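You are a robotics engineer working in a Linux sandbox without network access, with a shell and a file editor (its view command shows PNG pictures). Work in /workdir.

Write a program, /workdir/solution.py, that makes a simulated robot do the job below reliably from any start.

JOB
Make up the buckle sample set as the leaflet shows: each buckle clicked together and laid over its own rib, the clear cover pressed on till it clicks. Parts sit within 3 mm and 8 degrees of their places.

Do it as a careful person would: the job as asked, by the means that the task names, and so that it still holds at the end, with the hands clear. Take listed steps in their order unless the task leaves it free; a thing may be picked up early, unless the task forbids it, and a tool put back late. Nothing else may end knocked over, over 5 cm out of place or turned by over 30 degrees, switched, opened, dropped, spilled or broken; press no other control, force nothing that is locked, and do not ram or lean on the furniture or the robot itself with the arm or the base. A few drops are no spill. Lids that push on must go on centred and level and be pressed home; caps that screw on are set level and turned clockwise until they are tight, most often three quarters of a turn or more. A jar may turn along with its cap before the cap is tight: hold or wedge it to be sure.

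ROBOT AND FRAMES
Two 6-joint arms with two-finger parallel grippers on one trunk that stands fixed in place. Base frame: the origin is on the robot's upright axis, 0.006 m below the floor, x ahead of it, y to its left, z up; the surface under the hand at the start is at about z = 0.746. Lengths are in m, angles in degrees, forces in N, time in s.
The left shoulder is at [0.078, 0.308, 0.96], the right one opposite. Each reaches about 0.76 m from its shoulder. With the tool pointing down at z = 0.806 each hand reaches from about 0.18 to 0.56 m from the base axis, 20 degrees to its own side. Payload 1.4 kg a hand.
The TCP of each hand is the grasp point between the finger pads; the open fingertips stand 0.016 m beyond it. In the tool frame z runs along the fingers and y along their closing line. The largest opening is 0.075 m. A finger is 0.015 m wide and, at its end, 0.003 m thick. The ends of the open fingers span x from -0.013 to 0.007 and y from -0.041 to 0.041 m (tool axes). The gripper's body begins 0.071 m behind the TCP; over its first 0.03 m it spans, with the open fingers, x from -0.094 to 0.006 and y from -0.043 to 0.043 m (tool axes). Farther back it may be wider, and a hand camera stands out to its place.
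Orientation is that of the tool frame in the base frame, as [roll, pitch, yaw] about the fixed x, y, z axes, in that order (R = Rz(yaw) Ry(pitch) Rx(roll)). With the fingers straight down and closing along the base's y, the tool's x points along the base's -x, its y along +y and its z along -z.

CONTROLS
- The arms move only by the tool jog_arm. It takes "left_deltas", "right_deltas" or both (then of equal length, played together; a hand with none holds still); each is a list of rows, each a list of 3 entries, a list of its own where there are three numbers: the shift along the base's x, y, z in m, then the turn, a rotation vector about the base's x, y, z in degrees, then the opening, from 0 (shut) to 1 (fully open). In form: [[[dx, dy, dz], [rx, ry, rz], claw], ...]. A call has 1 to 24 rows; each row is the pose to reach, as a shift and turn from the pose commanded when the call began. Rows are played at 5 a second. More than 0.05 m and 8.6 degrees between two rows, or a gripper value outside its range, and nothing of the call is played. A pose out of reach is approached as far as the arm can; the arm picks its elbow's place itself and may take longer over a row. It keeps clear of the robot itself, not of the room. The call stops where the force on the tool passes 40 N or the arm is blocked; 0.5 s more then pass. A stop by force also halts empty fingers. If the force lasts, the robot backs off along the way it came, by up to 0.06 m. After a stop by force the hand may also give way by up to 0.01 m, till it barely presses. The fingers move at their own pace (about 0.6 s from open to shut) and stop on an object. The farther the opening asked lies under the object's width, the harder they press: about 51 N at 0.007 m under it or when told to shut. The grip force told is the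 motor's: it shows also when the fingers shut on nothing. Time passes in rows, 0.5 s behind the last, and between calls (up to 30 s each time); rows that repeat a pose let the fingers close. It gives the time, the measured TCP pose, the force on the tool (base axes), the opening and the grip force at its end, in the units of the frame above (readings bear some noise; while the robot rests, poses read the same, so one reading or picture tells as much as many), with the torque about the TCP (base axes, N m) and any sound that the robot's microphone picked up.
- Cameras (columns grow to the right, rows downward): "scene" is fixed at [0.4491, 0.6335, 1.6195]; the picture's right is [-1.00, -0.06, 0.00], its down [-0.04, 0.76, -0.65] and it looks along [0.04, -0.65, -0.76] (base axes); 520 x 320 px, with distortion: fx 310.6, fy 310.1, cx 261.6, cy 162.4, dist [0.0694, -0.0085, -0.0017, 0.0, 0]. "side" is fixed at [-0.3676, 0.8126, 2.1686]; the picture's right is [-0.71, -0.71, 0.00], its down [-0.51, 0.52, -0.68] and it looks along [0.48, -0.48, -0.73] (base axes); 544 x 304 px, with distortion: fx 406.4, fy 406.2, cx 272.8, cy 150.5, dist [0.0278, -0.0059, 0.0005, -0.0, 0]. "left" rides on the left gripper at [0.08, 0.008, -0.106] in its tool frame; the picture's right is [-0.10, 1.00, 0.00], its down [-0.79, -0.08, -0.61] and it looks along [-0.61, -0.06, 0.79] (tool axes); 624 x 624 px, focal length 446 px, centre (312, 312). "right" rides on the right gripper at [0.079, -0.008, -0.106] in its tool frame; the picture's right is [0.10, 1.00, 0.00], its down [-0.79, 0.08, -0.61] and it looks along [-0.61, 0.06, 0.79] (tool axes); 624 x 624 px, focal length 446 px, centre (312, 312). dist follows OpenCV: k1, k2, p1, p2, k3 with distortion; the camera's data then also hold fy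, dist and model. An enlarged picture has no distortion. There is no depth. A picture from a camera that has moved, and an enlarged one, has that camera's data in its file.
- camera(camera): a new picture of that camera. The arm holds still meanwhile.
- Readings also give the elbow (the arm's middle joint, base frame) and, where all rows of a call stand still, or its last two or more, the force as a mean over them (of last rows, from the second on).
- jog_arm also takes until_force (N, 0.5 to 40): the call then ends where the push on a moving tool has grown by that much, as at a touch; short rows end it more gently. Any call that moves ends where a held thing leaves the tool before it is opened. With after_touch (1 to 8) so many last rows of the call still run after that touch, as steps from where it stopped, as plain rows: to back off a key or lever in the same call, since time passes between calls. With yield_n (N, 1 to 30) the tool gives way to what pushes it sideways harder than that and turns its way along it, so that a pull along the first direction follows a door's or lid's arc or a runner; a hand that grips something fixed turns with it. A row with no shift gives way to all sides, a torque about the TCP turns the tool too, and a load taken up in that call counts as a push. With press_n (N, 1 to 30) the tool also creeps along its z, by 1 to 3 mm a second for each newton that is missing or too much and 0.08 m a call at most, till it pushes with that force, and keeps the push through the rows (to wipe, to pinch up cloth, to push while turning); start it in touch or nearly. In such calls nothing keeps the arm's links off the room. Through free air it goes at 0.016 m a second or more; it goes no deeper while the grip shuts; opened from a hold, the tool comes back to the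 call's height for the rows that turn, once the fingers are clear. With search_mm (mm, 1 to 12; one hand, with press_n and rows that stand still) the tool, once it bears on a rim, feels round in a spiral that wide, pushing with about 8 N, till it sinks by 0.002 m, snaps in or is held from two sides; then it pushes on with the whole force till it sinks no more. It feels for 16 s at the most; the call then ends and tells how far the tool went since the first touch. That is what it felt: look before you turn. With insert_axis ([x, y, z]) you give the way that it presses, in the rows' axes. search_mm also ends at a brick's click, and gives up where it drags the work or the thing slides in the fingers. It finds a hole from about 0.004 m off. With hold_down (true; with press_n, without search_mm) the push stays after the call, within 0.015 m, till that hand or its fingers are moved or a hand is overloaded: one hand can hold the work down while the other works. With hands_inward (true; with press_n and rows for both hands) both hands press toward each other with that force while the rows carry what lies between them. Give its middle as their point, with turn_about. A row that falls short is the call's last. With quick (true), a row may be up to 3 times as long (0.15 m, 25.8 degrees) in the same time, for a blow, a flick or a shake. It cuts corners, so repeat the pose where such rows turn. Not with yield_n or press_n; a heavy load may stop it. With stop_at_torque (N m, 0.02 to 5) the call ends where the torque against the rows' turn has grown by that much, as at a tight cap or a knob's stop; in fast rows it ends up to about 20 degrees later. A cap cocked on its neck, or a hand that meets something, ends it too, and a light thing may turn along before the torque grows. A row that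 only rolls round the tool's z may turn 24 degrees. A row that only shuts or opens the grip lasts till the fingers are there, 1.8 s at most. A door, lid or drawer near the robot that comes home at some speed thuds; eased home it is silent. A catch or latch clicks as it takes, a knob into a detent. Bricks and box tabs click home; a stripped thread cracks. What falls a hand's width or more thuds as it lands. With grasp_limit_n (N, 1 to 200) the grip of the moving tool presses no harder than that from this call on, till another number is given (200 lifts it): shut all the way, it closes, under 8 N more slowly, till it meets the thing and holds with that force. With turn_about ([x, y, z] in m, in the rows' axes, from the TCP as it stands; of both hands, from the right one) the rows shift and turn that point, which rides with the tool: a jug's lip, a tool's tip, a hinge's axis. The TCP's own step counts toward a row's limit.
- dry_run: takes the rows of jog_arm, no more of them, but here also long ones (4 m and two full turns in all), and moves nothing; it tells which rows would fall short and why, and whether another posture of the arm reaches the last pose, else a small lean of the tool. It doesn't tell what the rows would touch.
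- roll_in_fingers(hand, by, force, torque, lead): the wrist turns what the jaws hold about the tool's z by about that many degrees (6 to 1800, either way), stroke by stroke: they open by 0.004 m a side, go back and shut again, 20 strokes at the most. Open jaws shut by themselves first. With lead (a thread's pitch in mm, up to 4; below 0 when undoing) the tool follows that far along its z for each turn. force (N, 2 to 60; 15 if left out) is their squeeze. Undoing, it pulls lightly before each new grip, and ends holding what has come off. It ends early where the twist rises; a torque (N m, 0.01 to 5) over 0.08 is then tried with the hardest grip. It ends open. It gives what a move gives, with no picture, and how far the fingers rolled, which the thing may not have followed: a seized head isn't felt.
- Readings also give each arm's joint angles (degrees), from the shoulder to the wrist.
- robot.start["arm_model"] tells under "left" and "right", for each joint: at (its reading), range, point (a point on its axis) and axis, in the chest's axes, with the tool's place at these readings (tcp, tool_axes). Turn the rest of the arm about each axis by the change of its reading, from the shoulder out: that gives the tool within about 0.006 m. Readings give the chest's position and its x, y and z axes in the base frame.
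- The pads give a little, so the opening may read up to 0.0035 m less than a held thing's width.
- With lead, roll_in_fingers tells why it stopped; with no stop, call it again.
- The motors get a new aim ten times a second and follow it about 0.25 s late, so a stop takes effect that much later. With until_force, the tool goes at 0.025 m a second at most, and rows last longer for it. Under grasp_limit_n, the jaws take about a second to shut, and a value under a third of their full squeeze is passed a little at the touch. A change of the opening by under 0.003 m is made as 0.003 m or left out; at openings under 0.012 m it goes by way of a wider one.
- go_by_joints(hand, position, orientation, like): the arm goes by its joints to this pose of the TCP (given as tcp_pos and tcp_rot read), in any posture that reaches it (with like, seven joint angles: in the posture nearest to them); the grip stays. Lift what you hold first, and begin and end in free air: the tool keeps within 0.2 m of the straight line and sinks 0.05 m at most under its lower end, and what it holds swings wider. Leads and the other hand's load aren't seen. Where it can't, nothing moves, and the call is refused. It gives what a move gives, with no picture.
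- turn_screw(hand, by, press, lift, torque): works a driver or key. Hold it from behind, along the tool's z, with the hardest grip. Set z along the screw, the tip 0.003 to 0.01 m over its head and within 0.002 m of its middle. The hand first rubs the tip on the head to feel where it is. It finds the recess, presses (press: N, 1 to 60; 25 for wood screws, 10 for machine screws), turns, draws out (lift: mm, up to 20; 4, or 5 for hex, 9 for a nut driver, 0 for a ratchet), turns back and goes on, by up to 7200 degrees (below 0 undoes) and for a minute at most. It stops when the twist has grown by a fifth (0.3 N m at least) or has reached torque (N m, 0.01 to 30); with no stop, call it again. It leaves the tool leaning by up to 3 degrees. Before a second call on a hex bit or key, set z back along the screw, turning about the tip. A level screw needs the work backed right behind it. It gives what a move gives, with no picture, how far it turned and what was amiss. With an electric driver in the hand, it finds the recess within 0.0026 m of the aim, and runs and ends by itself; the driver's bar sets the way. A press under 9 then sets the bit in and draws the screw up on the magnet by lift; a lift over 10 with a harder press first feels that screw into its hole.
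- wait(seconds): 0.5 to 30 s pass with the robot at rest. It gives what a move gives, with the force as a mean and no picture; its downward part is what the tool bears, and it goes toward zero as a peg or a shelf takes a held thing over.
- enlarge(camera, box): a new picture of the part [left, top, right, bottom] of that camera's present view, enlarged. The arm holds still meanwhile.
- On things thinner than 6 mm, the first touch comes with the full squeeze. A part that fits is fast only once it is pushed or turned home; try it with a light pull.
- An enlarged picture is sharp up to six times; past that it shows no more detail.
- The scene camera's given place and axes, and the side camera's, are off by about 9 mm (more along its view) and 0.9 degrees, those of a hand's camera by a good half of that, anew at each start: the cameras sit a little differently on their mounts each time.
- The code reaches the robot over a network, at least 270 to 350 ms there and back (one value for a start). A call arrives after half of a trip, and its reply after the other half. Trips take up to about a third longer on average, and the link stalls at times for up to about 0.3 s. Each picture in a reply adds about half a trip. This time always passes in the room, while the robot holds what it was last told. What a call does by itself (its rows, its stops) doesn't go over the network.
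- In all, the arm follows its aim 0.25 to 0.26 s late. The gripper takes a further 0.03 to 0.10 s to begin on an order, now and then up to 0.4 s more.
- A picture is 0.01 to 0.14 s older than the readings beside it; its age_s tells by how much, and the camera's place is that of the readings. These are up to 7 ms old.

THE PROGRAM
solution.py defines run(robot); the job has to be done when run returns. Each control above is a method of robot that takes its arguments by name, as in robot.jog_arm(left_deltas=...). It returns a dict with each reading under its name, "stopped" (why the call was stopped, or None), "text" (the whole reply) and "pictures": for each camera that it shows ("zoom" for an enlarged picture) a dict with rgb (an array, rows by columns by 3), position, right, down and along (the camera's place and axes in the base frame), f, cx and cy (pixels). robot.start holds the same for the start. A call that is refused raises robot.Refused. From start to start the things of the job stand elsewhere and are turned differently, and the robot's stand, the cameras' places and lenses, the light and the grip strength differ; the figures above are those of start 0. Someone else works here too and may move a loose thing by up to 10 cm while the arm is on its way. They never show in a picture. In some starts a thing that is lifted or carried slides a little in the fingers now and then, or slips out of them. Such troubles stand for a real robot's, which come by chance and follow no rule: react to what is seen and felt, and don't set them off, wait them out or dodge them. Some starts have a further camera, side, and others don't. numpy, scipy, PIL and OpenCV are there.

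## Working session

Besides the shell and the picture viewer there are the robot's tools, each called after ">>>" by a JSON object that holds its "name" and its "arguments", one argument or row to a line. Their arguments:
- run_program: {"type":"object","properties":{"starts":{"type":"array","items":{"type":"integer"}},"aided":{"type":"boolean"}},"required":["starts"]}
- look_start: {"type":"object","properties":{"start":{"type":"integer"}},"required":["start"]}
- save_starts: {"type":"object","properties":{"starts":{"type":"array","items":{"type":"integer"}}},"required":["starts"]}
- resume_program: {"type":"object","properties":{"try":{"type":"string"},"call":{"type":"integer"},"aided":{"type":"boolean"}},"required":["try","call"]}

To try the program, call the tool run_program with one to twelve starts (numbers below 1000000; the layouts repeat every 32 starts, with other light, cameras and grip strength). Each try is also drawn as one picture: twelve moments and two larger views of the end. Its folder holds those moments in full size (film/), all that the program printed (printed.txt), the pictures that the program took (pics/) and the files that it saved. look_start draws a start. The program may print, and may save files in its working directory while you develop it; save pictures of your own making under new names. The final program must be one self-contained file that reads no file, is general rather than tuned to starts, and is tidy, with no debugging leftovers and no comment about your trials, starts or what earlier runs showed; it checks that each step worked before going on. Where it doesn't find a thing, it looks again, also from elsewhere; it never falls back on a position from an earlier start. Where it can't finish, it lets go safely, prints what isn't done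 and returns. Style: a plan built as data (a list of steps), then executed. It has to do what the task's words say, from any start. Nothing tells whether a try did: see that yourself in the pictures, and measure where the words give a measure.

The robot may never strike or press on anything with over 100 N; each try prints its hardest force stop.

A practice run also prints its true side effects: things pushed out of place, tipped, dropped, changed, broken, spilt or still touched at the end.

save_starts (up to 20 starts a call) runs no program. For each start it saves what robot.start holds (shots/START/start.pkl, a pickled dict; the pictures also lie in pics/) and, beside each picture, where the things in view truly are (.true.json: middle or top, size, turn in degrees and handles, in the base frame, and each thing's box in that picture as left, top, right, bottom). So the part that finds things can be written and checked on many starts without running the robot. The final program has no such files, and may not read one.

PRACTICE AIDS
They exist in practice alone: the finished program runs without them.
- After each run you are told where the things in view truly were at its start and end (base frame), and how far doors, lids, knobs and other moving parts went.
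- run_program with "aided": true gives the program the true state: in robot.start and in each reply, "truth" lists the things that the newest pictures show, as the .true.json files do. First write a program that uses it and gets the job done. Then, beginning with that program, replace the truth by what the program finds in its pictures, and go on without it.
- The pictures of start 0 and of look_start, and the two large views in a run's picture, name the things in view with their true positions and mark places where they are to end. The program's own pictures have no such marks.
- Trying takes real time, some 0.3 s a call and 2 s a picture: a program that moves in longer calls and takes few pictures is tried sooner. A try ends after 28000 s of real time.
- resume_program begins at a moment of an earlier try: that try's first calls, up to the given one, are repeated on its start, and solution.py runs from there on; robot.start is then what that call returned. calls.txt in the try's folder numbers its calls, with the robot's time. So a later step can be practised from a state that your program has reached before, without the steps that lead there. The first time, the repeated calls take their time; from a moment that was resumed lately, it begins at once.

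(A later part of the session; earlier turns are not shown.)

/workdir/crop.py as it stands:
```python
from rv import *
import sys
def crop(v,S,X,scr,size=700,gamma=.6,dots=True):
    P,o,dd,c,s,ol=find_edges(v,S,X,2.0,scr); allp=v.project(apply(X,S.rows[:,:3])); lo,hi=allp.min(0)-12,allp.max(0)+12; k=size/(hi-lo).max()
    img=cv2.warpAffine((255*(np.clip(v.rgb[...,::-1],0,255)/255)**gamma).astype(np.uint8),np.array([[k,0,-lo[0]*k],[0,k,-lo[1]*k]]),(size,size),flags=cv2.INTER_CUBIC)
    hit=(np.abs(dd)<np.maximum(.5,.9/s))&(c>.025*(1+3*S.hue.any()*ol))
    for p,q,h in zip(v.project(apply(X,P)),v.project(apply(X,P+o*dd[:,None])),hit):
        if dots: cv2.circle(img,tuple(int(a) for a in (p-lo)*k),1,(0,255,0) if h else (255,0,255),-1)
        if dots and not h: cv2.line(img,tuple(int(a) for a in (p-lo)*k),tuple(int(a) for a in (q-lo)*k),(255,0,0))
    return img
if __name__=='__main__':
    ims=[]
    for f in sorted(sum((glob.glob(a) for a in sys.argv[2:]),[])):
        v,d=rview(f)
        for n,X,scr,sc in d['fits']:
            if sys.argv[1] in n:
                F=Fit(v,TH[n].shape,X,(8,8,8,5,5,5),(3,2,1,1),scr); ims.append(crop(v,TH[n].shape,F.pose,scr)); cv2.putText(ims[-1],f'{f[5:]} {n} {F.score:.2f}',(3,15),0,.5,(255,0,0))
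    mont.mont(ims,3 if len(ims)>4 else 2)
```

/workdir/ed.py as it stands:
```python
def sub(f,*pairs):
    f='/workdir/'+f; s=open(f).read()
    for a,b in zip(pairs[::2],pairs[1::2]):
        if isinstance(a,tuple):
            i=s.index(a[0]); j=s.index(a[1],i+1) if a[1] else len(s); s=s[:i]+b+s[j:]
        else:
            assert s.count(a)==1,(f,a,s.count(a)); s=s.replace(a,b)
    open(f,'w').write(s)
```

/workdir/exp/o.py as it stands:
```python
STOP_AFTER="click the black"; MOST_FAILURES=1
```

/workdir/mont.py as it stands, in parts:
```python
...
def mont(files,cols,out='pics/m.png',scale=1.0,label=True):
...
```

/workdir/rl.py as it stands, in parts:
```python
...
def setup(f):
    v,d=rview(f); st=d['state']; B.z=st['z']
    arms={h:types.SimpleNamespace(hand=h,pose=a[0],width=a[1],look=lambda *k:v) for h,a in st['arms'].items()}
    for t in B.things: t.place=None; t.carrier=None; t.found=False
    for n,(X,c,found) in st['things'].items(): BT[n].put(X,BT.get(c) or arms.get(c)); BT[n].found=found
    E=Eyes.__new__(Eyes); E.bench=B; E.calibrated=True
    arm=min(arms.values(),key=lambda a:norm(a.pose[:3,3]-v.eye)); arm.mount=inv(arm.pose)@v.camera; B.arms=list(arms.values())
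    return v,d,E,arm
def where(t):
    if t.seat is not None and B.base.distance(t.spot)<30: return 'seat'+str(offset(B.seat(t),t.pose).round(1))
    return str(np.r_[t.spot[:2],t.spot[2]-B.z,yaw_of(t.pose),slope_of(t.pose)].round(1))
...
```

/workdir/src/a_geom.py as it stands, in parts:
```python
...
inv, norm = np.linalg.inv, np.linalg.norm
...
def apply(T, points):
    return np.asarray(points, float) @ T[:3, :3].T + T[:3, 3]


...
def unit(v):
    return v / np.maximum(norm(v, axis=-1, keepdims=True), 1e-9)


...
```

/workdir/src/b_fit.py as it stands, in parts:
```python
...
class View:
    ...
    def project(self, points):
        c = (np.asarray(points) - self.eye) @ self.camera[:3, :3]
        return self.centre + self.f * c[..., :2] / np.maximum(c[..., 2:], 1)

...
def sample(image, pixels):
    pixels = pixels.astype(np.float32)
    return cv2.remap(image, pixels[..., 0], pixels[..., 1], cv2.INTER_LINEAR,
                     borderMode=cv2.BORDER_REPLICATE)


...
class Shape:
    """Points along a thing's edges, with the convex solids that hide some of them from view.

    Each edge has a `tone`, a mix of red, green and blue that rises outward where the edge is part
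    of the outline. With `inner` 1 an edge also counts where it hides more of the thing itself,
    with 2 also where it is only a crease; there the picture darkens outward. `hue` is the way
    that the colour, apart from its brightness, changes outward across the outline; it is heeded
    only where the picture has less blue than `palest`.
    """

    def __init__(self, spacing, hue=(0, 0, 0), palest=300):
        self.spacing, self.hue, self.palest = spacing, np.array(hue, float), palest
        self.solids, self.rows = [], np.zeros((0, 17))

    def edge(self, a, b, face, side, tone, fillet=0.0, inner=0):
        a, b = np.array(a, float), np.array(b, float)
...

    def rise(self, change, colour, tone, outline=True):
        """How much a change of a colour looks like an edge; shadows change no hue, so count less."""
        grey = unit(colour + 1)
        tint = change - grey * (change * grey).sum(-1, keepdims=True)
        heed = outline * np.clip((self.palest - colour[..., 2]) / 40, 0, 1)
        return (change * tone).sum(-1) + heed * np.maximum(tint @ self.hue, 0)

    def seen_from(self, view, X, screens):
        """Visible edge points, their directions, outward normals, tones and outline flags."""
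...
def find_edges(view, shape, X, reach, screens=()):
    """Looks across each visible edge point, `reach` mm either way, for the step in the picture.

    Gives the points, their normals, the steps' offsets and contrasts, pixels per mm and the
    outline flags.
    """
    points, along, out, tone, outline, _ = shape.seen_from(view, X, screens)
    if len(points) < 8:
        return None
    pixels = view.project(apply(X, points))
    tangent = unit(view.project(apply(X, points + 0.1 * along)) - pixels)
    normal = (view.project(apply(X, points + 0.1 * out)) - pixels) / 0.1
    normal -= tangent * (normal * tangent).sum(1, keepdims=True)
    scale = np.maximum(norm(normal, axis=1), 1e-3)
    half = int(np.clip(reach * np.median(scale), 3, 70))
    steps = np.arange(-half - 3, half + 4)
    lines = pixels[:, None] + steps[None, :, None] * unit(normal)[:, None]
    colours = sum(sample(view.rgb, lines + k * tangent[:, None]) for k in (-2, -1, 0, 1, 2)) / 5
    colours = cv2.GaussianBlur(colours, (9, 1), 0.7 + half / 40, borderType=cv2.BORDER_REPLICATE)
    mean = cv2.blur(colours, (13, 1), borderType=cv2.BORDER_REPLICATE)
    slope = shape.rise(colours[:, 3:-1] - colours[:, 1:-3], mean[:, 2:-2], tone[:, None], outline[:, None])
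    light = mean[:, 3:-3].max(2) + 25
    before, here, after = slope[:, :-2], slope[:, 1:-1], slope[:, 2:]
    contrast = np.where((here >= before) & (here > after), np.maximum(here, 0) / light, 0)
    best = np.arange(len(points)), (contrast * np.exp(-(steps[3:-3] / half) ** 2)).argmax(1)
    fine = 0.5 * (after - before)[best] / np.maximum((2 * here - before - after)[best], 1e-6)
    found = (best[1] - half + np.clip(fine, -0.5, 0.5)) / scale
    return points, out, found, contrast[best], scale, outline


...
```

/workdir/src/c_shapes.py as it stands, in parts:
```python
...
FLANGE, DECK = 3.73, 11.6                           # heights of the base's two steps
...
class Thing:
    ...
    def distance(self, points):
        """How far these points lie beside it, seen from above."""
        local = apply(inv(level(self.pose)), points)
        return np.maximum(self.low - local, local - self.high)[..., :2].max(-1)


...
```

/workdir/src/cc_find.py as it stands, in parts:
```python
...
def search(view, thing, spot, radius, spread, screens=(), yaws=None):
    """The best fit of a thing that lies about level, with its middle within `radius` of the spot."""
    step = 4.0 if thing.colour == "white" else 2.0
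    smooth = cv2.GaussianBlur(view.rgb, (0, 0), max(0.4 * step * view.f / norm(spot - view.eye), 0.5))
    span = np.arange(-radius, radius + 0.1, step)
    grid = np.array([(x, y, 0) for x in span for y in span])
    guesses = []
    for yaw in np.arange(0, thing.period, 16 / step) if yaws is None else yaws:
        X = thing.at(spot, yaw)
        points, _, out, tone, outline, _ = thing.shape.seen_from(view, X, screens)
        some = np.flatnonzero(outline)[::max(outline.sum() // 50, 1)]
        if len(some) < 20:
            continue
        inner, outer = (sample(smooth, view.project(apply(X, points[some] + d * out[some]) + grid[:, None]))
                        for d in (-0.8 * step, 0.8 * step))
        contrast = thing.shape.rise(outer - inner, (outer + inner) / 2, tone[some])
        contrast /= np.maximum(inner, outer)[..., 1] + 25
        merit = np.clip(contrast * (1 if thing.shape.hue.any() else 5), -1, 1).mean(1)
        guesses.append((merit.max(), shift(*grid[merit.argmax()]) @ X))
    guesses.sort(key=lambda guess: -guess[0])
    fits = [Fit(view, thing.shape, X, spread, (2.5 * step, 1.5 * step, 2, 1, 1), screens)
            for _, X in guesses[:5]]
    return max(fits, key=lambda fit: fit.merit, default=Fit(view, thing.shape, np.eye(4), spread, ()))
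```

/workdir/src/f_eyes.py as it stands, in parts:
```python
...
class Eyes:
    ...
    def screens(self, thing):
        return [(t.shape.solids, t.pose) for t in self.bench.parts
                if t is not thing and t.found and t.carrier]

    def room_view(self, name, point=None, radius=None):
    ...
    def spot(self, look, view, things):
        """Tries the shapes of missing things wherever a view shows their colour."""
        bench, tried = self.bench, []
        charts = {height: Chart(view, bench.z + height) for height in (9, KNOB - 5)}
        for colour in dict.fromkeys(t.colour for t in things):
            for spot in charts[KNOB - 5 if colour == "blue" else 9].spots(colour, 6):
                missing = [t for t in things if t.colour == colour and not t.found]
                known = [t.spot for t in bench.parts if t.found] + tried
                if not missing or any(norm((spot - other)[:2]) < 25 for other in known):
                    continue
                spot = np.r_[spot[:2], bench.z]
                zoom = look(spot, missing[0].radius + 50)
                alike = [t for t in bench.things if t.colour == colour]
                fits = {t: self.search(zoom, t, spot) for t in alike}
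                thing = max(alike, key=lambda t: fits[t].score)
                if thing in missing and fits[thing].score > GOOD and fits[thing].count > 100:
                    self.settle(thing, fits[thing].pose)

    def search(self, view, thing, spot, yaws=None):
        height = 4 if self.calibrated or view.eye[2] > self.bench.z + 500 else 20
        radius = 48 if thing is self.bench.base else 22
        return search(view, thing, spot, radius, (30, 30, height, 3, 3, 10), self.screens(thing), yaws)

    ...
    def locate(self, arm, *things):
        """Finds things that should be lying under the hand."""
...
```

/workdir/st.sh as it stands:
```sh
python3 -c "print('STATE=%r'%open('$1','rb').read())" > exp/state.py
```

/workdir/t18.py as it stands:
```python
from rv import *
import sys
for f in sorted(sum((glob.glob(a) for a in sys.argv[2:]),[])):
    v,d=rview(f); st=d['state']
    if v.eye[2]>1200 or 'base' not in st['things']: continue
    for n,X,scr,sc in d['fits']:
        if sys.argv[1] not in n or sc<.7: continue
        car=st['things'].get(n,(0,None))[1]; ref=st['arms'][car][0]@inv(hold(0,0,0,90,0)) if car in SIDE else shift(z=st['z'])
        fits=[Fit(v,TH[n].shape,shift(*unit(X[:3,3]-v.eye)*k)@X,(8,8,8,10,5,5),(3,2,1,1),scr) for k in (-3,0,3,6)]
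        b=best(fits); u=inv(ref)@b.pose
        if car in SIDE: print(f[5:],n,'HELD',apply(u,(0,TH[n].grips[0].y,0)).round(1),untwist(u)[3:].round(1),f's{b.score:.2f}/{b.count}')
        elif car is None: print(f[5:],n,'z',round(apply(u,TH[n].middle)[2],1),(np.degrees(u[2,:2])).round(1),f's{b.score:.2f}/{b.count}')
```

```bash
cd /workdir && cp -r src old/src_0440 && python3 - <<'E'
from ed import sub
sub('src/b_fit.py',
'''    best = np.arange(len(points)), (contrast * np.exp(-(steps[3:-3] / half) ** 2)).argmax(1)
''','''    lit = (colours * tone[:, None]).sum(2)          # an outline is the first step out of the thing
    risen = outline[:, None] * (lit - np.minimum.accumulate(lit, axis=1))[:, :-6] / light
    likely = np.exp(-(steps[3:-3] / half) ** 2) / (1 + (risen / 0.15) ** 2)
    best = np.arange(len(points)), (contrast * likely).argmax(1)
''')
sub('src/f_eyes.py',
'''        return [(t.shape.solids, t.pose) for t in self.bench.parts
                if t is not thing and t.found and t.carrier]
''','''        """What may hide this thing's edges or show behind them: parts in hand or on the base, and the ribs."""
        base = self.bench.base
        screens = [(t.shape.solids, t.pose) for t in self.bench.parts
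                   if t is not thing and t.found and t.carrier]
        return screens + [(base.shape.solids[2:], base.pose)] * (thing.carrier is base)
''')
E
python3 rl.py 025_start12 025_start7 028_start12 029_start12 > /tmp/rl1.txt; diff <(sed 's/ [0-9.]*s$//' /tmp/rl0.txt) <(sed 's/ [0-9.]*s$//' /tmp/rl1.txt) | grep '^>' 
```

```text
> 025_start12 036 red housing 1.00/130 seat[-0.1  0.5 -0.  -0.   0.  -1.2] 
> 025_start12 037 green housing 0.96/178 [ 502.8  221.9   -3.  -139.9    1.3] 
> 025_start12 040 green housing 1.00/141 seat[-0.6 -0.  -0.  -0.  -0.  -0. ] 
> 025_start12 046 black housing 0.69/182 seat[ 1.  -0.1  0.   0.  -0.   1. ] 
> 025_start12 052 red housing 1.00/109 seat[-0.   0.7  0.   0.   0.   0.2] red tongue 0.87/242 seat[-1.8  1.1  0.   1.5  0.  -1.1] 
> 025_start12 053 red housing 1.00/94 seat[-0.5  0.8 -0.  -0.  -0.   0.1] red tongue 0.99/118 seat[-0.5 26.2  0.7  1.5 -0.  -0.1] 
> 025_start12 054 red housing 1.00/93 seat[-0.5  0.7  0.  -0.  -0.   0.2] red tongue 0.97/118 seat[-0.4 26.2  0.7  1.5 -0.  -0. ] 
> 025_start12 065 green housing 1.00/121 seat[-1.3  0.5  0.  -0.  -0.  -1.5] green tongue 0.81/273 seat[ 1.8  0.1 -0.   1.5 -0.   1.5] 
> 025_start12 066 green housing 0.97/103 seat[-0.8  0.6 -0.  -0.  -0.  -0.1] green tongue 0.95/133 seat[-0.5 30.2  0.8  1.5 -0.  -0. ] 
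> 025_start12 067 green housing 0.99/103 seat[-0.8  0.6  0.  -0.  -0.  -0.1] green tongue 0.95/133 seat[-0.5 30.2  0.8  1.5 -0.  -0. ] 
> 025_start7 025 base 0.80/438 [ 363.5    0.2    1.5 -129.6    0.6] 
> 025_start7 041 red housing 1.00/130 seat[-0.2  0.4  0.   0.   0.  -0.1] 
> 025_start7 048 green housing 0.97/150 seat[ 0.   0.1  0.   0.   0.  -0.1] 
> 025_start7 057 black housing 0.81/172 seat[0.3 0.2 0.  0.  0.  0.9] 
> 025_start7 058 red tongue 1.00/204 [ 477.3 -310.6   -1.  -128.1    0.1] 
> 025_start7 076 red housing 0.99/108 seat[-1.3  0.6  0.   0.   0.  -1.7] red tongue 0.85/242 seat[ 0.  -0.2  0.   1.5 -0.   1.7] 
> 025_start7 077 red housing 1.00/93 seat[-0.9  0.7  0.   0.   0.  -0.4] red tongue 0.97/120 seat[-0.6 26.1  0.7  1.5  0.  -0.1] 
> 025_start7 078 red housing 1.00/93 seat[-0.8  0.7  0.  -0.   0.  -0.4] red tongue 0.97/118 seat[-0.6 26.1  0.7  1.5  0.  -0.1] 
> 025_start7 085 green housing 0.97/120 seat[ 0.4  0.7  0.  -0.   0.  -0.6] green tongue 0.77/273 seat[-0.3  0.9  0.   1.5  0.  -0.2] 
> 025_start7 086 green housing 0.95/104 seat[-0.1  0.7  0.  -0.   0.   0. ] green tongue 0.95/134 seat[-0.6 30.1  0.8  1.5  0.   0. ] 
> 025_start7 087 green housing 0.97/103 seat[-0.1  0.7  0.  -0.   0.  -0. ] green tongue 0.95/134 seat[-0.6 30.1  0.8  1.5  0.   0. ] 
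> 025_start7 130 black tongue 0.86/251 [ 256.8    4.9    1.  -121.9    0.3] 
> 025_start7 132 black tongue 0.87/257 [ 256.9    5.3    1.  -121.9    1.5] 
> 029_start12 075 black housing 0.95/138 seat[0.8 0.7 0.  0.  0.  0.2] black tongue 0.78/273 seat[-1.5  9.3  0.2  1.5  0.  -1.9] 
> 029_start12 076 black housing 0.72/125 seat[ 0.3  1.2  0.  -0.  -0.  -0. ] black tongue 0.90/155 seat[-0.6 34.4  0.9  1.5 -0.  -0.2] 
> 029_start12 085 black housing 0.80/81 seat[  1.    9.7 -11.9   0.2   0.3   0.3] 
```

```bash
cd /workdir && cat > rc.py <<'E'
# rc.py "name,name" pkls : replay locate and crop
from rl import *
ims=[]
for f in sys.argv[2:]:
    v,d,E,arm=setup(f); T=[BT[n] for n in sys.argv[1].split(',')]
    try: E.locate(arm,*T)
    except Trouble as e: print(e)
    for t in T:
        print(f,t.name,where(t)); ims.append(crop(v,t.shape,t.pose,E.screens(t),size=600)); cv2.putText(ims[-1],f[5:],(3,15),0,.5,(255,0,0))
mont.mont(ims,3 if len(ims)>4 else 2)
E
python3 rc.py "black housing" runs/025_start12/v046.pkl runs/025_start7/v057.pkl runs/029_start12/v075.pkl runs/029_start12/v076.pkl runs/029_start12/v077.pkl
```

```text
runs/025_start12/v046.pkl black housing seat[ 1.  -0.1  0.   0.  -0.   1. ]
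runs/025_start7/v057.pkl black housing seat[0.3 0.2 0.  0.  0.  0.9]
runs/029_start12/v075.pkl black housing seat[0.8 0.7 0.  0.  0.  0.2]
runs/029_start12/v076.pkl black housing seat[ 0.3  1.2  0.  -0.  -0.  -0. ]
runs/029_start12/v077.pkl black housing seat[ 0.2  0.5  0.   0.   0.  -0.1]
```

View /workdir/pics/m.png

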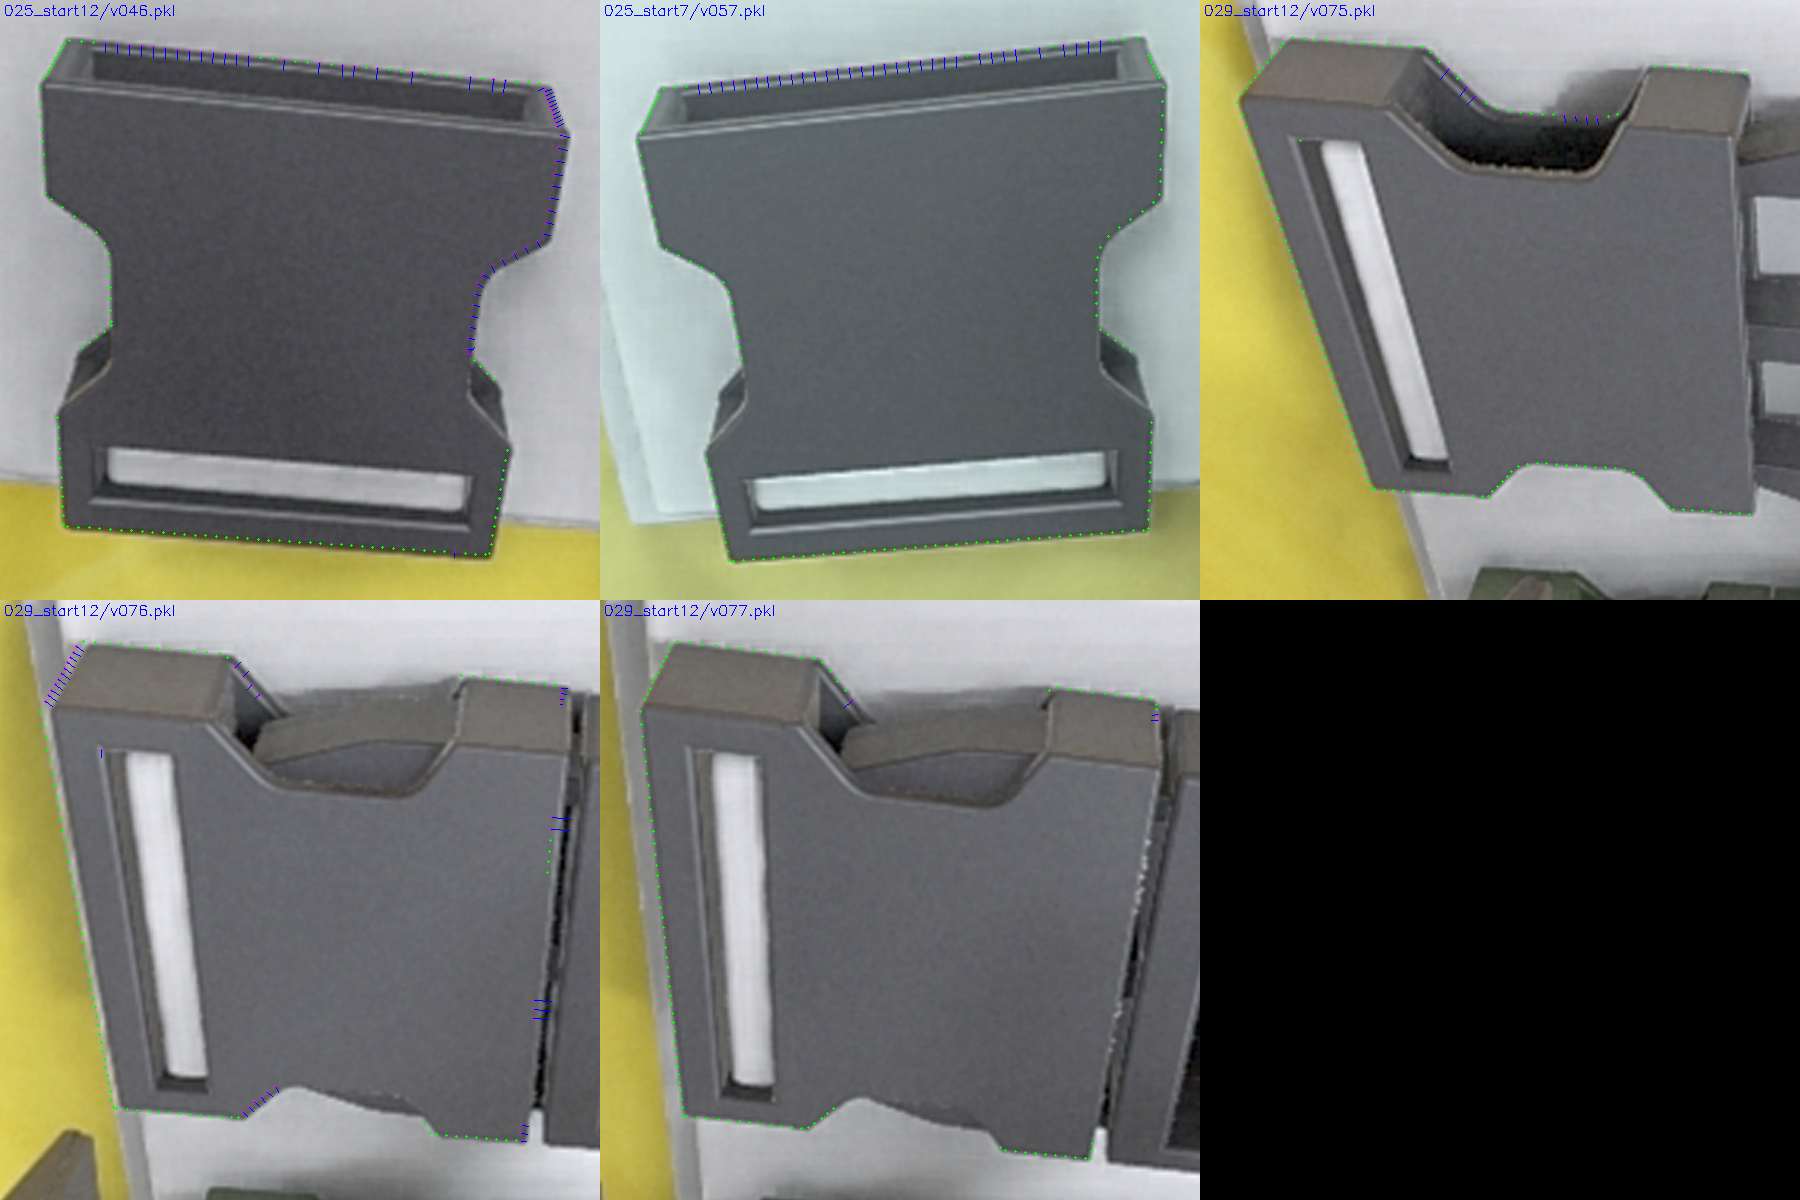

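```bash
cd /workdir && cat > t22.py <<'E'
from rl import *
for f,sel in (('runs/025_start7/v057.pkl',lambda P:(P[:,1]<1)&(abs(P[:,0])<2)),('runs/029_start12/v076.pkl',lambda P:(P[:,1]>48)&(abs(abs(P[:,0])-15)<1))):
    v,d,E,arm=setup(f); t=BT['black housing']; E.locate(arm,t)
    P,al,o,tone,ol,_=t.shape.seen_from(v,t.pose,E.screens(t))
    for i in np.flatnonzero(sel(P))[[0,-1]]:
        a,b=v.project(apply(t.pose,[P[i],P[i]+o[i]])); n=unit(b-a); c=sample(v.rgb,(a+np.arange(-10,11)[:,None]*n)[None])[0]
        print(f,P[i],norm(b-a)); print(c.T.round())
E
python3 t22.py
```

```text
runs/025_start7/v057.pkl [-1.2   0.22  0.06] 3.775036782518523
[[ 35.  36.  36.  37.  34.  34.  37.  67.  73.  49.  66. 133. 157. 150. 144. 142. 142. 144. 148. 149. 148.]
 [ 40.  41.  42.  42.  40.  40.  45.  76.  83.  60.  80. 149. 176. 172. 166. 163. 164. 165. 168. 171. 170.]
 [ 42.  44.  44.  44.  42.  42.  47.  79.  86.  63.  81. 151. 178. 172. 166. 163. 164. 165. 168. 170. 170.]]
runs/025_start7/v057.pkl [1.2  0.22 0.06] 3.7685416247524084
[[ 35.  34.  35.  35.  36.  36.  35.  61.  76.  47.  64. 131. 148. 146. 146. 147. 147. 146. 147. 150. 150.]
 [ 40.  40.  40.  41.  43.  44.  43.  70.  85.  57.  77. 147. 167. 166. 167. 168. 168. 168. 169. 171. 172.]
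 [ 43.  43.  42.  43.  45.  46.  45.  73.  89.  60.  79. 147. 167. 166. 167. 168. 168. 167. 168. 172. 173.]]
runs/029_start12/v076.pkl [15.54 48.74 15.11] 3.335493006957713
[[ 57.  56.  55.  57.  59.  58.  53.  69. 112. 136. 125. 109. 112. 117. 121. 123. 124. 125. 126. 129. 132.]
 [ 58.  57.  57.  58.  59.  58.  53.  67. 110. 134. 119.  99. 101. 106. 109. 110. 110. 110. 111. 115. 117.]
 [ 63.  61.  59.  61.  62.  61.  55.  66. 103. 116.  83.  45.  32.  30.  30.  29.  28.  28.  28.  30.  30.]]
runs/029_start12/v076.pkl [-15.54  48.74  15.11] 2.8470783130073056
[[ 53.  54.  54.  55.  53.  53.  51.  56.  96. 123. 141. 150. 153. 155. 158. 159. 160. 162. 165. 166. 165.]
 [ 53.  54.  54.  55.  53.  53.  52.  57.  95. 118. 130. 134. 137. 139. 140. 140. 141. 144. 147. 147. 146.]
 [ 57.  58.  58.  57.  56.  55.  54.  57.  86.  89.  71.  48.  36.  34.  35.  34.  34.  35.  37.  35.  33.]]
```

```bash
cd /workdir && sed -i 's|(1 + (risen / 0.15) \*\* 2)|(1 + (risen / 0.25) ** 4)|' src/b_fit.py && python3 rl.py 025_start12 025_start7 028_start12 029_start12 > /tmp/rl2.txt; diff <(sed 's/ [0-9.]*s$//' /tmp/rl1.txt) <(sed 's/ [0-9.]*s$//' /tmp/rl2.txt) | grep '^>'; python3 rc.py "black housing,black tongue" runs/029_start12/v077.pkl; cat t20.py; python3 t20.py runs/028_start12/v07[0-9].pkl runs/028_start12/v08[0-9].pkl
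```

```text
> 025_start12 037 green housing 0.96/178 [ 502.8  221.9   -3.1 -139.9    1.3] 
> 025_start12 041 black housing 1.00/201 [639.1 247.4  -3.7 -99.7   0.8] 
> 025_start12 046 black housing 0.77/182 seat[ 1.  -0.1  0.   0.  -0.   1. ] 
> 025_start12 066 green housing 0.98/103 seat[-0.8  0.6 -0.  -0.  -0.  -0.1] green tongue 0.95/133 seat[-0.5 30.2  0.8  1.5 -0.  -0. ] 
> 025_start12 067 green housing 1.00/103 seat[-0.8  0.6  0.  -0.  -0.  -0.1] green tongue 0.95/133 seat[-0.5 30.2  0.8  1.5 -0.  -0. ] 
> 025_start7 025 base 0.79/438 [ 363.6    0.1    1.5 -129.6    0.7] 
> 025_start7 048 green housing 1.00/150 seat[ 0.   0.1  0.   0.   0.  -0.1] 
> 025_start7 057 black housing 1.00/172 seat[ 0.3  0.1  0.   0.  -0.   0.8] 
> 025_start7 058 red tongue 0.99/204 [ 477.3 -310.6   -1.  -128.1    0.1] 
> 025_start7 085 green housing 0.99/120 seat[ 0.4  0.7  0.  -0.   0.  -0.6] green tongue 0.77/273 seat[-0.3  0.9  0.   1.5  0.  -0.2] 
> 025_start7 086 green housing 0.98/104 seat[-0.1  0.7  0.  -0.   0.   0. ] green tongue 0.95/134 seat[-0.6 30.1  0.8  1.5  0.   0. ] 
> 025_start7 130 black tongue 0.87/251 [ 256.8    4.9    1.  -121.9    0.3] 
> 029_start12 075 black housing 0.97/138 seat[0.8 0.7 0.  0.  0.  0.2] black tongue 0.78/273 seat[-1.5  9.3  0.2  1.5  0.  -1.9] 
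> 029_start12 076 black housing 0.71/125 seat[ 0.3  1.2  0.  -0.  -0.  -0. ] black tongue 0.90/155 seat[-0.6 34.4  0.9  1.5 -0.  -0.2] 
runs/029_start12/v077.pkl black housing seat[ 0.2  0.5  0.   0.   0.  -0.1]
runs/029_start12/v077.pkl black tongue seat[-0.5 35.2  0.9  1.5 -0.  -0.1]
from crop import *
ims=[]
for f in sys.argv[1:]:
    v,d=rview(f); st=d['state']
    for n,X,scr,sc in d['fits']:
        if st['things'][n][1] in SIDE:
            X0=st['things'][n][0]; F=Fit(v,TH[n].shape,X0,(2,2,2,1,1,1),(1.5,1,1),scr); print(F.score,Fit(v,TH[n].shape,X0,(2,)*6,(),scr).score,offset(X0,F.pose))
            ims+=[crop(v,TH[n].shape,X0,scr),crop(v,TH[n].shape,F.pose,scr)]
mont.mont(ims,2)
1.0 1.0 [-0.01 -0.32  0.43  0.01 -0.12 -0.  ]
0.9926470588235294 0.9926470588235294 [ 0.03 -0.04  0.06 -0.   -0.1  -0.04]
0.9570552147239264 0.950920245398773 [-0.01  0.08 -0.01  0.09 -0.05  0.01]
0.9246575342465754 0.7746478873239436 [-0.06 -1.21  1.22 -0.03  0.09 -0.2 ]
0.9827586206896551 0.6704545454545454 [-0.08  1.4  -1.2  -0.09  0.07 -0.29]
1.0 1.0 [-0.01  0.06 -0.11 -0.    0.03 -0.12]
1.0 1.0 [ 0.01 -0.   -0.    0.   -0.01 -0.02]
0.963855421686747 0.963855421686747 [-0.03  0.09 -0.06  0.03 -0.    0.05]
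0.7622377622377622 0.8251748251748252 [ 0.   -0.07  0.11  0.04  0.05  0.01]
0.9942528735632183 0.6457142857142857 [-0.05  1.52 -1.42 -0.11  0.06 -0.13]
1.0 1.0 [ 0.01  0.13 -0.19  0.06  0.06 -0.09]
1.0 1.0 [ 0.    0.03 -0.03  0.05  0.01 -0.01]
0.9515151515151515 0.9515151515151515 [-0.04  0.08 -0.04  0.05  0.02  0.05]
0.9861111111111112 0.9861111111111112 [ 0.01 -0.06  0.1   0.06  0.01  0.03]
0.9542857142857143 0.9542857142857143 [-0.    0.02 -0.09 -0.06 -0.03  0.02]
1.0 1.0 [ 0.03 -0.13  0.12 -0.08 -0.02 -0.11]
1.0 1.0 [ 0.01 -0.01  0.02 -0.02 -0.01 -0.01]
1.0 1.0 [-0.05  0.1  -0.08 -0.01  0.08  0.08]
0.7638888888888888 0.8819444444444444 [ 0.   -0.29  0.29  0.04  0.01 -0.01]
0.7291666666666666 0.53125 [-0.08  2.19 -1.24  0.02  0.11 -0.22]
```

```bash
cd /workdir && python3 t18.py black 'runs/02[5789]*/v*.pkl' > /tmp/a0.txt; python3 - <<'E'
from ed import sub
sub('src/b_fit.py',
'only where the picture has less blue than `palest`.','only where the picture is darker than `palest`.',
'''    def rise(self, change, colour, tone, outline=True):
        """How much a change of a colour looks like an edge; shadows change no hue, so count less."""
        grey = unit(colour + 1)
        tint = change - grey * (change * grey).sum(-1, keepdims=True)
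        heed = outline * np.clip((self.palest - colour[..., 2]) / 40, 0, 1)
''','''    def rise(self, inner, outer, around, tone, outline=True):
        """How much a step between colours looks like an edge; shadows change no hue, so count less."""
        change, grey = outer - inner, unit(around + 1)
        tint = change - grey * (change * grey).sum(-1, keepdims=True)
        heed = outline * np.clip((self.palest - (inner + outer)[..., 1] / 2) / 40, 0, 1)
''',
"shape.rise(colours[:, 3:-1] - colours[:, 1:-3], mean","shape.rise(colours[:, 1:-3], colours[:, 3:-1], mean")
sub('src/cc_find.py',"rise(outer - inner, (outer","rise(inner, outer, (outer")
E
python3 t18.py black 'runs/02[5789]*/v*.pkl' > /tmp/a1.txt; diff /tmp/a0.txt /tmp/a1.txt | grep '^[<>]' | sort -k2,2 -s | head -120; python3 t20.py runs/028_start12/v07[0-9].pkl runs/028_start12/v08[0-9].pkl;  python3 rl.py 025_start12 025_start7 028_start12 029_start12 > /tmp/rl3.txt; diff <(sed 's/ [0-9.]*s$//' /tmp/rl2.txt) <(sed 's/ [0-9.]*s$//' /tmp/rl3.txt) | grep '^>'
```

```text
< 025_start12/v041.pkl black housing z -3.7 [-0.7 -0.6] s1.00/201
> 025_start12/v041.pkl black housing z -4.3 [-0.6 -0.7] s1.00/201
< 025_start12/v042.pkl black housing z -0.5 [-0.  -0.5] s1.00/144
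> 025_start12/v042.pkl black housing z -1.6 [ 0.2 -0.5] s1.00/144
< 025_start12/v043.pkl black housing HELD [-0.   0.6 -0.7] [-0.6  0.1 -0.1] s0.93/179
> 025_start12/v043.pkl black housing HELD [-0.   0.6 -0.8] [-0.7  0.2 -0.1] s0.94/179
< 025_start12/v044.pkl black housing HELD [-0.   0.6 -0.7] [-0.6  0.1 -0.1] s0.94/179
> 025_start12/v044.pkl black housing HELD [-0.   0.6 -0.8] [-0.7  0.2 -0.1] s0.94/179
< 025_start12/v045.pkl black housing HELD [-0.   0.6 -0.7] [-0.6  0.1 -0.1] s0.71/179
> 025_start12/v045.pkl black housing HELD [-0.   0.6 -0.8] [-0.7  0.2 -0.1] s0.72/179
< 025_start12/v068.pkl black tongue z -1.0 [ 0.7 -0.8] s0.99/275
> 025_start12/v068.pkl black tongue z -1.3 [ 0.7 -0.8] s0.98/275
< 025_start12/v070.pkl black tongue HELD [0.2 1.3 0.3] [17.1  0.1  0.1] s0.81/118
> 025_start12/v070.pkl black tongue HELD [0.2 1.3 0.3] [17.1  0.1  0.1] s0.80/120
< 025_start12/v074.pkl black tongue HELD [ 0.2  1.8 -0. ] [17.8  0.3  0.2] s0.81/121
> 025_start12/v074.pkl black tongue HELD [0.2 1.4 0.3] [17.3  0.3  0.2] s0.81/121
< 025_start12/v075.pkl black tongue HELD [-0.   0.6 -1.1] [-0.1 -0.2 -0.1] s1.00/188
> 025_start12/v075.pkl black tongue HELD [-0.   0.7 -1.2] [-0.  -0.1 -0.1] s1.00/188
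< 025_start12/v081.pkl black tongue HELD [0.2 1.3 0.5] [17.4  0.2  0.1] s0.80/116
> 025_start12/v081.pkl black tongue HELD [0.2 1.2 0.5] [17.3  0.2  0.1] s0.80/116
< 025_start12/v083.pkl black tongue HELD [0.2 1.3 0.4] [17.5  0.3  0.1] s0.78/114
> 025_start12/v083.pkl black tongue HELD [0.2 1.4 0.3] [17.6  0.2  0. ] s0.77/115
< 025_start12/v084.pkl black tongue HELD [ 0.2  3.  -1. ] [19.8  0.3  0.2] s0.77/116
> 025_start12/v084.pkl black tongue HELD [ 0.2  4.  -1.9] [21.2  0.3  0.2] s0.78/116
< 025_start12/v085.pkl black tongue HELD [ 0.1  4.  -1.9] [21.1  0.4  0.2] s0.78/115
> 025_start12/v085.pkl black tongue HELD [ 0.2  4.  -1.9] [21.1  0.4  0.2] s0.78/115
< 025_start12/v090.pkl black tongue HELD [0.2 1.8 0.1] [18.5  0.5  0.2] s0.76/112
> 025_start12/v090.pkl black tongue HELD [0.2 1.8 0.1] [18.6  0.5  0.2] s0.76/112
< 025_start12/v091.pkl black tongue HELD [ 0.2  3.7 -1.5] [21.2  0.3  0.1] s0.75/114
> 025_start12/v091.pkl black tongue HELD [0.2 1.8 0.1] [18.6  0.5  0.2] s0.75/112
< 025_start12/v093.pkl black tongue z 2.2 [-0.4  1.1] s0.91/248
> 025_start12/v093.pkl black tongue z 2.0 [-0.2  1.3] s0.91/248
< 025_start12/v094.pkl black tongue z 0.5 [-0.2 -0.6] s0.90/278
> 025_start12/v094.pkl black tongue z -0.1 [ 0.2 -0.2] s0.90/268
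< 025_start12/v095.pkl black tongue z 0.7 [-0.7 -0.5] s0.93/276
> 025_start12/v095.pkl black tongue z 0.5 [-0.2 -0.1] s0.92/265
< 025_start12/v096.pkl black tongue z 0.4 [-0.5 -0.6] s0.90/266
> 025_start12/v096.pkl black tongue z 0.2 [-0.1 -0.1] s0.91/265
< 025_start12/v097.pkl black tongue z 0.6 [-0.5 -0.5] s0.90/265
> 025_start12/v097.pkl black tongue z 0.4 [0. 0.] s0.91/275
< 025_start7/v049.pkl black housing z -4.9 [-0.8 -1. ] s0.99/139
> 025_start7/v049.pkl black housing z -5.1 [-0.8 -0.9] s0.99/139
< 025_start7/v050.pkl black housing HELD [-0.1 -1.7 -4.7] [-1.5  0.2  1.1] s0.89/183
> 025_start7/v050.pkl black housing HELD [-0.  -1.7 -4.9] [-1.7  0.2  1.1] s0.89/183
< 025_start7/v051.pkl black housing HELD [-0.  -1.7 -4.7] [-1.5  0.1  1. ] s0.89/183
> 025_start7/v051.pkl black housing HELD [-0.  -1.7 -4.9] [-1.7  0.1  1. ] s0.87/183
< 025_start7/v052.pkl black housing HELD [ 0.  -1.7 -4.7] [-1.5  0.1  0.9] s0.86/183
> 025_start7/v052.pkl black housing HELD [ 0.  -1.6 -4.9] [-1.6  0.   0.9] s0.86/183
< 025_start7/v053.pkl black housing z 0.6 [ 0.  -0.2] s1.00/209
> 025_start7/v053.pkl black housing z 0.1 [-0.2  0. ] s1.00/202
< 025_start7/v054.pkl black housing HELD [ 0.  -0.4 -2.4] [-2.  -0.2  0.5] s0.86/181
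> 025_start7/v054.pkl black housing HELD [ 0.  -0.4 -2.5] [-2.2 -0.2  0.5] s0.86/181
< 025_start7/v055.pkl black housing HELD [ 0.  -0.4 -2.4] [-2.  -0.1  0.5] s0.86/182
> 025_start7/v055.pkl black housing HELD [ 0.  -0.4 -2.5] [-2.2 -0.1  0.5] s0.86/181
< 025_start7/v056.pkl black housing HELD [ 0.   0.5 -3.8] [-4.7 -0.2  0.5] s0.65/178
> 025_start7/v056.pkl black housing HELD [ 0.   0.4 -3.9] [-4.9 -0.2  0.4] s0.65/178
< 025_start7/v088.pkl black tongue z -0.0 [-0.  -0.5] s0.94/264
> 025_start7/v088.pkl black tongue z -0.1 [ 0.1 -0.7] s0.96/258
< 025_start7/v091.pkl black tongue HELD [ 0.   1.  -2.4] [-3.4 -0.5 -0.5] s0.84/134
> 025_start7/v091.pkl black tongue HELD [ 0.   1.  -2.4] [-3.4 -0.6 -0.5] s0.86/134
< 025_start7/v092.pkl black tongue HELD [0.8 8.2 1.1] [-15.1   0.6   0.7] s0.92/95
> 025_start7/v092.pkl black tongue HELD [0.9 8.2 1.2] [-15.1   0.6   0.7] s0.92/95
< 025_start7/v093.pkl black tongue HELD [1.3 8.1 1.5] [-14.7   0.7   0.8] s0.92/96
> 025_start7/v093.pkl black tongue HELD [0.7 8.3 1.1] [-15.3   0.6   0.8] s0.94/94
< 025_start7/v096.pkl black tongue HELD [1.6 7.8 2.1] [-14.3   0.6   0.8] s0.88/96
> 025_start7/v096.pkl black tongue HELD [1.4 7.9 1.8] [-14.7   0.6   0.8] s0.89/97
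< 025_start7/v097.pkl black tongue HELD [0.1 8.4 0.6] [-16.3   0.5   0.6] s0.97/87
> 025_start7/v097.pkl black tongue HELD [0.1 8.5 0.6] [-16.3   0.5   0.6] s0.97/87
< 025_start7/v098.pkl black tongue HELD [2.7 7.6 2.5] [-13.5   1.2   1.4] s0.85/100
> 025_start7/v098.pkl black tongue HELD [1.8 7.7 2.2] [-14.2   0.5   0.7] s0.86/97
< 025_start7/v100.pkl black tongue HELD [2.7 7.7 2.5] [-13.4   1.1   1.2] s0.83/101
> 025_start7/v100.pkl black tongue HELD [2.7 7.8 2.3] [-13.7   1.1   1.2] s0.83/101
< 025_start7/v101.pkl black tongue HELD [0.1 8.5 0.6] [-16.1   0.6   0.7] s0.93/96
> 025_start7/v101.pkl black tongue HELD [0.7 8.3 1.2] [-15.3   0.5   0.6] s0.91/96
< 025_start7/v102.pkl black tongue HELD [0.2 8.2 1.1] [-15.8   0.2   0.4] s0.95/94
> 025_start7/v102.pkl black tongue HELD [0.5 8.3 1.1] [-15.3   0.4   0.6] s0.95/94
< 025_start7/v103.pkl black tongue HELD [0.1 8.4 0.9] [-15.8   0.2   0.3] s0.98/88
> 025_start7/v103.pkl black tongue HELD [0.2 8.4 0.8] [-15.7   0.2   0.3] s0.98/88
< 025_start7/v104.pkl black tongue z 1.6 [ 0.1 -1. ] s1.00/274
> 025_start7/v104.pkl black tongue z 0.9 [-0.1 -1. ] s1.00/275
< 025_start7/v105.pkl black tongue z 1.9 [-0.5 -0.9] s1.00/271
> 025_start7/v105.pkl black tongue z 1.3 [-0.3 -0.9] s1.00/271
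< 025_start7/v106.pkl black tongue HELD [-0.1  1.1 -0.3] [14.6 -0.2 -0.4] s0.83/157
> 025_start7/v106.pkl black tongue HELD [-0.1  1.6 -0.7] [15.2 -0.  -0.2] s0.84/158
< 025_start7/v107.pkl black tongue HELD [ 0.   1.9 -0.9] [16.1 -0.3 -0.2] s0.86/176
> 025_start7/v107.pkl black tongue HELD [ 0.  2. -1.] [16.2 -0.2 -0.2] s0.84/176
< 025_start7/v108.pkl black tongue HELD [-0.   1.9 -0.9] [16.1  0.2  0. ] s0.85/180
> 025_start7/v108.pkl black tongue HELD [ 0.   2.  -0.9] [16.3 -0.3 -0.2] s0.84/176
< 025_start7/v109.pkl black tongue HELD [-0.   1.9 -0.9] [16.2  0.2  0. ] s0.84/178
> 025_start7/v109.pkl black tongue HELD [-0.   2.  -0.9] [16.2  0.2  0. ] s0.85/178
< 025_start7/v110.pkl black tongue HELD [-0.   1.9 -0.9] [16.2  0.3  0. ] s0.85/175
> 025_start7/v110.pkl black tongue HELD [ 0.1  2.  -0.9] [16.3 -0.3 -0.2] s0.84/174
< 025_start7/v111.pkl black tongue HELD [ 0.   1.9 -0.9] [16.3  0.4  0.1] s0.84/180
> 025_start7/v111.pkl black tongue HELD [ 0.   2.  -0.9] [16.4  0.4  0.1] s0.84/180
< 025_start7/v112.pkl black tongue HELD [ 0.   1.9 -0.9] [16.3  0.4  0.1] s0.83/185
> 025_start7/v112.pkl black tongue HELD [ 0.   2.1 -1.1] [16.4  0.4  0.1] s0.83/185
< 025_start7/v113.pkl black tongue HELD [ 0.   1.9 -0.9] [16.3  0.5  0.1] s0.84/179
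> 025_start7/v113.pkl black tongue HELD [ 0.  2. -1.] [16.4  0.5  0.1] s0.83/181
< 025_start7/v114.pkl black tongue HELD [ 0.   1.9 -0.8] [16.4  0.1 -0. ] s0.85/175
> 025_start7/v114.pkl black tongue HELD [ 0.   1.9 -0.8] [16.5  0.1 -0. ] s0.85/175
< 025_start7/v115.pkl black tongue HELD [ 0.   1.9 -0.9] [16.4  0.2  0. ] s0.86/171
> 025_start7/v115.pkl black tongue HELD [ 0.   2.  -0.9] [16.5  0.1 -0. ] s0.85/172
< 025_start7/v116.pkl black tongue HELD [ 0.   1.9 -0.9] [16.4  0.4  0.1] s0.84/177
> 025_start7/v116.pkl black tongue HELD [ 0.1  2.  -1. ] [16.4  0.  -0.1] s0.84/176
< 025_start7/v117.pkl black tongue HELD [ 0.1  1.9 -0.9] [16.5  0.  -0.1] s0.85/175
> 025_start7/v117.pkl black tongue HELD [ 0.1  1.9 -0.8] [16.6  0.1 -0. ] s0.84/174
< 025_start7/v118.pkl black tongue HELD [ 0.   1.9 -0.8] [16.5  0.4  0.1] s0.84/183
> 025_start7/v118.pkl black tongue HELD [ 0.1  2.  -1. ] [16.6  0.1 -0. ] s0.83/183
< 025_start7/v119.pkl black tongue HELD [ 0.   1.9 -0.7] [16.6  0.5  0.1] s0.85/176
> 025_start7/v119.pkl black tongue HELD [ 0.   1.9 -0.8] [16.7  0.5  0.1] s0.84/176
< 025_start7/v120.pkl black tongue HELD [ 0.1  1.9 -0.7] [16.7  0.2 -0. ] s0.85/173
> 025_start7/v120.pkl black tongue HELD [ 0.   1.9 -0.8] [16.8  0.3  0. ] s0.85/171
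< 025_start7/v121.pkl black tongue HELD [ 0.1  1.8 -0.7] [16.8  0.2 -0. ] s0.86/173
> 025_start7/v121.pkl black tongue HELD [ 0.   1.9 -0.7] [16.9  0.2  0. ] s0.85/172
< 025_start7/v122.pkl black tongue HELD [ 0.1  1.8 -0.6] [16.8  0.1 -0.1] s0.86/166
> 025_start7/v122.pkl black tongue HELD [ 0.   1.8 -0.6] [16.9  0.2 -0. ] s0.87/165
< 025_start7/v123.pkl black tongue HELD [ 0.   1.8 -0.7] [16.9  0.2 -0.1] s0.85/171
> 025_start7/v123.pkl black tongue HELD [ 0.   1.9 -0.8] [16.9  0.4  0.1] s0.85/171
< 025_start7/v124.pkl black tongue HELD [ 0.   1.8 -0.6] [16.9  0.4  0.1] s0.86/171
> 025_start7/v124.pkl black tongue HELD [ 0.   1.9 -0.8] [16.9  0.4  0.1] s0.85/172
1.0 1.0 [-0.01 -0.31  0.41  0.01 -0.11  0.  ]
0.9926470588235294 0.9926470588235294 [ 0.03 -0.03  0.05 -0.   -0.1  -0.04]
0.9570552147239264 0.950920245398773 [-0.02  0.13 -0.07  0.1  -0.03 -0.  ]
0.9859154929577465 0.9859154929577465 [-0.01 -0.17  0.21  0.07 -0.03  0.  ]
0.9827586206896551 0.6590909090909091 [-0.09  1.48 -1.28 -0.06  0.09 -0.31]
1.0 1.0 [-0.01  0.06 -0.12 -0.    0.03 -0.12]
1.0 1.0 [ 0.01  0.   -0.02 -0.   -0.01 -0.02]
0.963855421686747 0.963855421686747 [-0.04  0.16 -0.12  0.04  0.03  0.05]
0.993006993006993 1.0 [-0.   -0.15  0.19  0.07  0.05  0.01]
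0.9942528735632183 0.64 [-0.06  1.63 -1.53 -0.09  0.1  -0.15]
1.0 1.0 [ 0.01  0.14 -0.2   0.06  0.06 -0.09]
1.0 1.0 [ 0.    0.03 -0.03  0.05  0.01 -0.01]
0.9515151515151515 0.9515151515151515 [-0.05  0.17 -0.12  0.06  0.05  0.04]
0.9861111111111112 0.9861111111111112 [0.01 0.01 0.04 0.06 0.03 0.02]
0.9542857142857143 0.9542857142857143 [-0.01  0.11 -0.16 -0.05  0.02 -0.01]
1.0 1.0 [ 0.03 -0.13  0.11 -0.08 -0.02 -0.11]
1.0 1.0 [ 0.01 -0.01  0.   -0.03 -0.01 -0.  ]
1.0 1.0 [-0.06  0.15 -0.12 -0.01  0.1   0.08]
1.0 1.0 [ 0.01 -0.2   0.19  0.02  0.02  0.01]
0.7291666666666666 0.53125 [-0.08  2.27 -1.29 -0.04  0.1  -0.22]
> 025_start12 041 black housing 0.99/201 [639.5 247.2  -4.3 -99.8   0.8] 
> 025_start12 042 black housing 1.00/144 [ 440.9  -57.3   -1.5 -126.3    0.3] 
> 025_start12 046 black housing 0.80/182 seat[ 1.  -0.1  0.   0.  -0.   1. ] 
> 025_start12 068 black tongue 0.97/275 [ 469.4 -463.2   -1.2 -110.8    0.9] 
> 025_start12 093 black tongue 0.91/248 [ 261.     6.     1.9 -113.6    0.3] 
> 025_start12 094 black tongue 0.90/277 [ 258.7    5.1    0.1 -113.8    0.1] 
> 025_start12 095 black tongue 0.92/265 [ 261.1    4.4    0.6 -114.     0. ] 
> 025_start12 096 black tongue 0.91/265 [ 259.4    6.5    0.2 -113.7    0. ] 
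> 025_start12 097 black tongue 0.90/264 [ 261.7    5.     0.4 -114.     0.2] 
> 025_start7 049 black housing 0.99/139 [ 397.9  238.1   -4.9 -103.9    1.1] 
> 025_start7 053 black housing 1.00/203 [ 259.1 -121.     0.1 -128.6    0.1] 
> 025_start7 057 black housing 0.99/172 seat[0.2 0.1 0.  0.  0.  0.8] 
> 025_start7 088 black tongue 0.95/261 [ 573.3 -325.3   -0.2  -60.5    0.6] 
> 025_start7 104 black tongue 1.00/275 [ 289.1   93.1    1.6 -131.7    1. ] 
> 025_start7 105 black tongue 1.00/278 [ 289.5   92.9    1.3 -131.8    0.6] 
> 025_start7 130 black tongue 0.87/247 [ 256.8    4.9    0.8 -121.8    0.2] 
> 025_start7 131 black tongue 0.89/255 [ 258.4    2.7    0.6 -122.1    0.2] 
> 025_start7 132 black tongue 0.51/253 [ 259.9    3.2    0.7 -121.9    0.1] 
> 025_start7 133 black tongue 0.87/253 [ 258.     4.5    1.2 -122.     0.3] 
> 028_start12 068 black tongue 0.96/277 [ 469.9 -463.3   -1.  -110.9    0.6] 
> 029_start12 068 black tongue 0.96/277 [ 469.9 -463.3   -1.  -110.9    0.6] 
> 029_start12 075 black housing 0.97/138 seat[ 0.8  0.5  0.  -0.   0.   0.2] black tongue 0.78/272 seat[-1.5  9.6  0.2  1.5  0.  -1.9] 
> 029_start12 076 black housing 0.89/123 seat[ 0.3  0.5  0.  -0.   0.  -0. ] black tongue 0.91/152 seat[-0.5 35.2  0.9  1.5 -0.  -0.2] 
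> 029_start12 085 black housing 0.78/81 seat[  0.9   9.6 -12.    0.    0.2   0.2] 
```

```bash
cd /workdir && python3 - <<'E'
from ed import sub
sub('src/f_eyes.py',
'''                missing = [t for t in things if t.colour == colour and not t.found]
''','''                spot = self.footing_of(view, spot)
                missing = [t for t in things if t.colour == colour and not t.found]
''',
'''                spot = np.r_[spot[:2], bench.z]
''','',
'''    def search(self, view, thing, spot, yaws=None):''','''    def footing_of(self, view, spot):
        """What a thing stands on that seems to be at this spot over the table: the table or the deck."""
        base, sight = self.bench.base, spot - view.eye
        foot = np.r_[spot[:2], self.bench.z]
        on_deck = foot + sight / sight[2] * DECK
        return on_deck if base.found and base.distance(on_deck) < -5 else foot

    def search(self, view, thing, spot, yaws=None):''')
E
echo 'STOP_AFTER="press the cover"; MOST_FAILURES=1' > exp/o.py; ./st.sh runs/029_start12/state_270.pkl; ./mk.sh exp/state.py exp/o.py exp/trace.py; python3 rc.py "black tongue" runs/025_start7/v13[12].pkl
```

```text
runs/025_start7/v131.pkl black tongue [ 258.4    2.7    0.6 -122.1    0.2]
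runs/025_start7/v132.pkl black tongue [ 259.9    3.2    0.7 -121.9    0.1]
```

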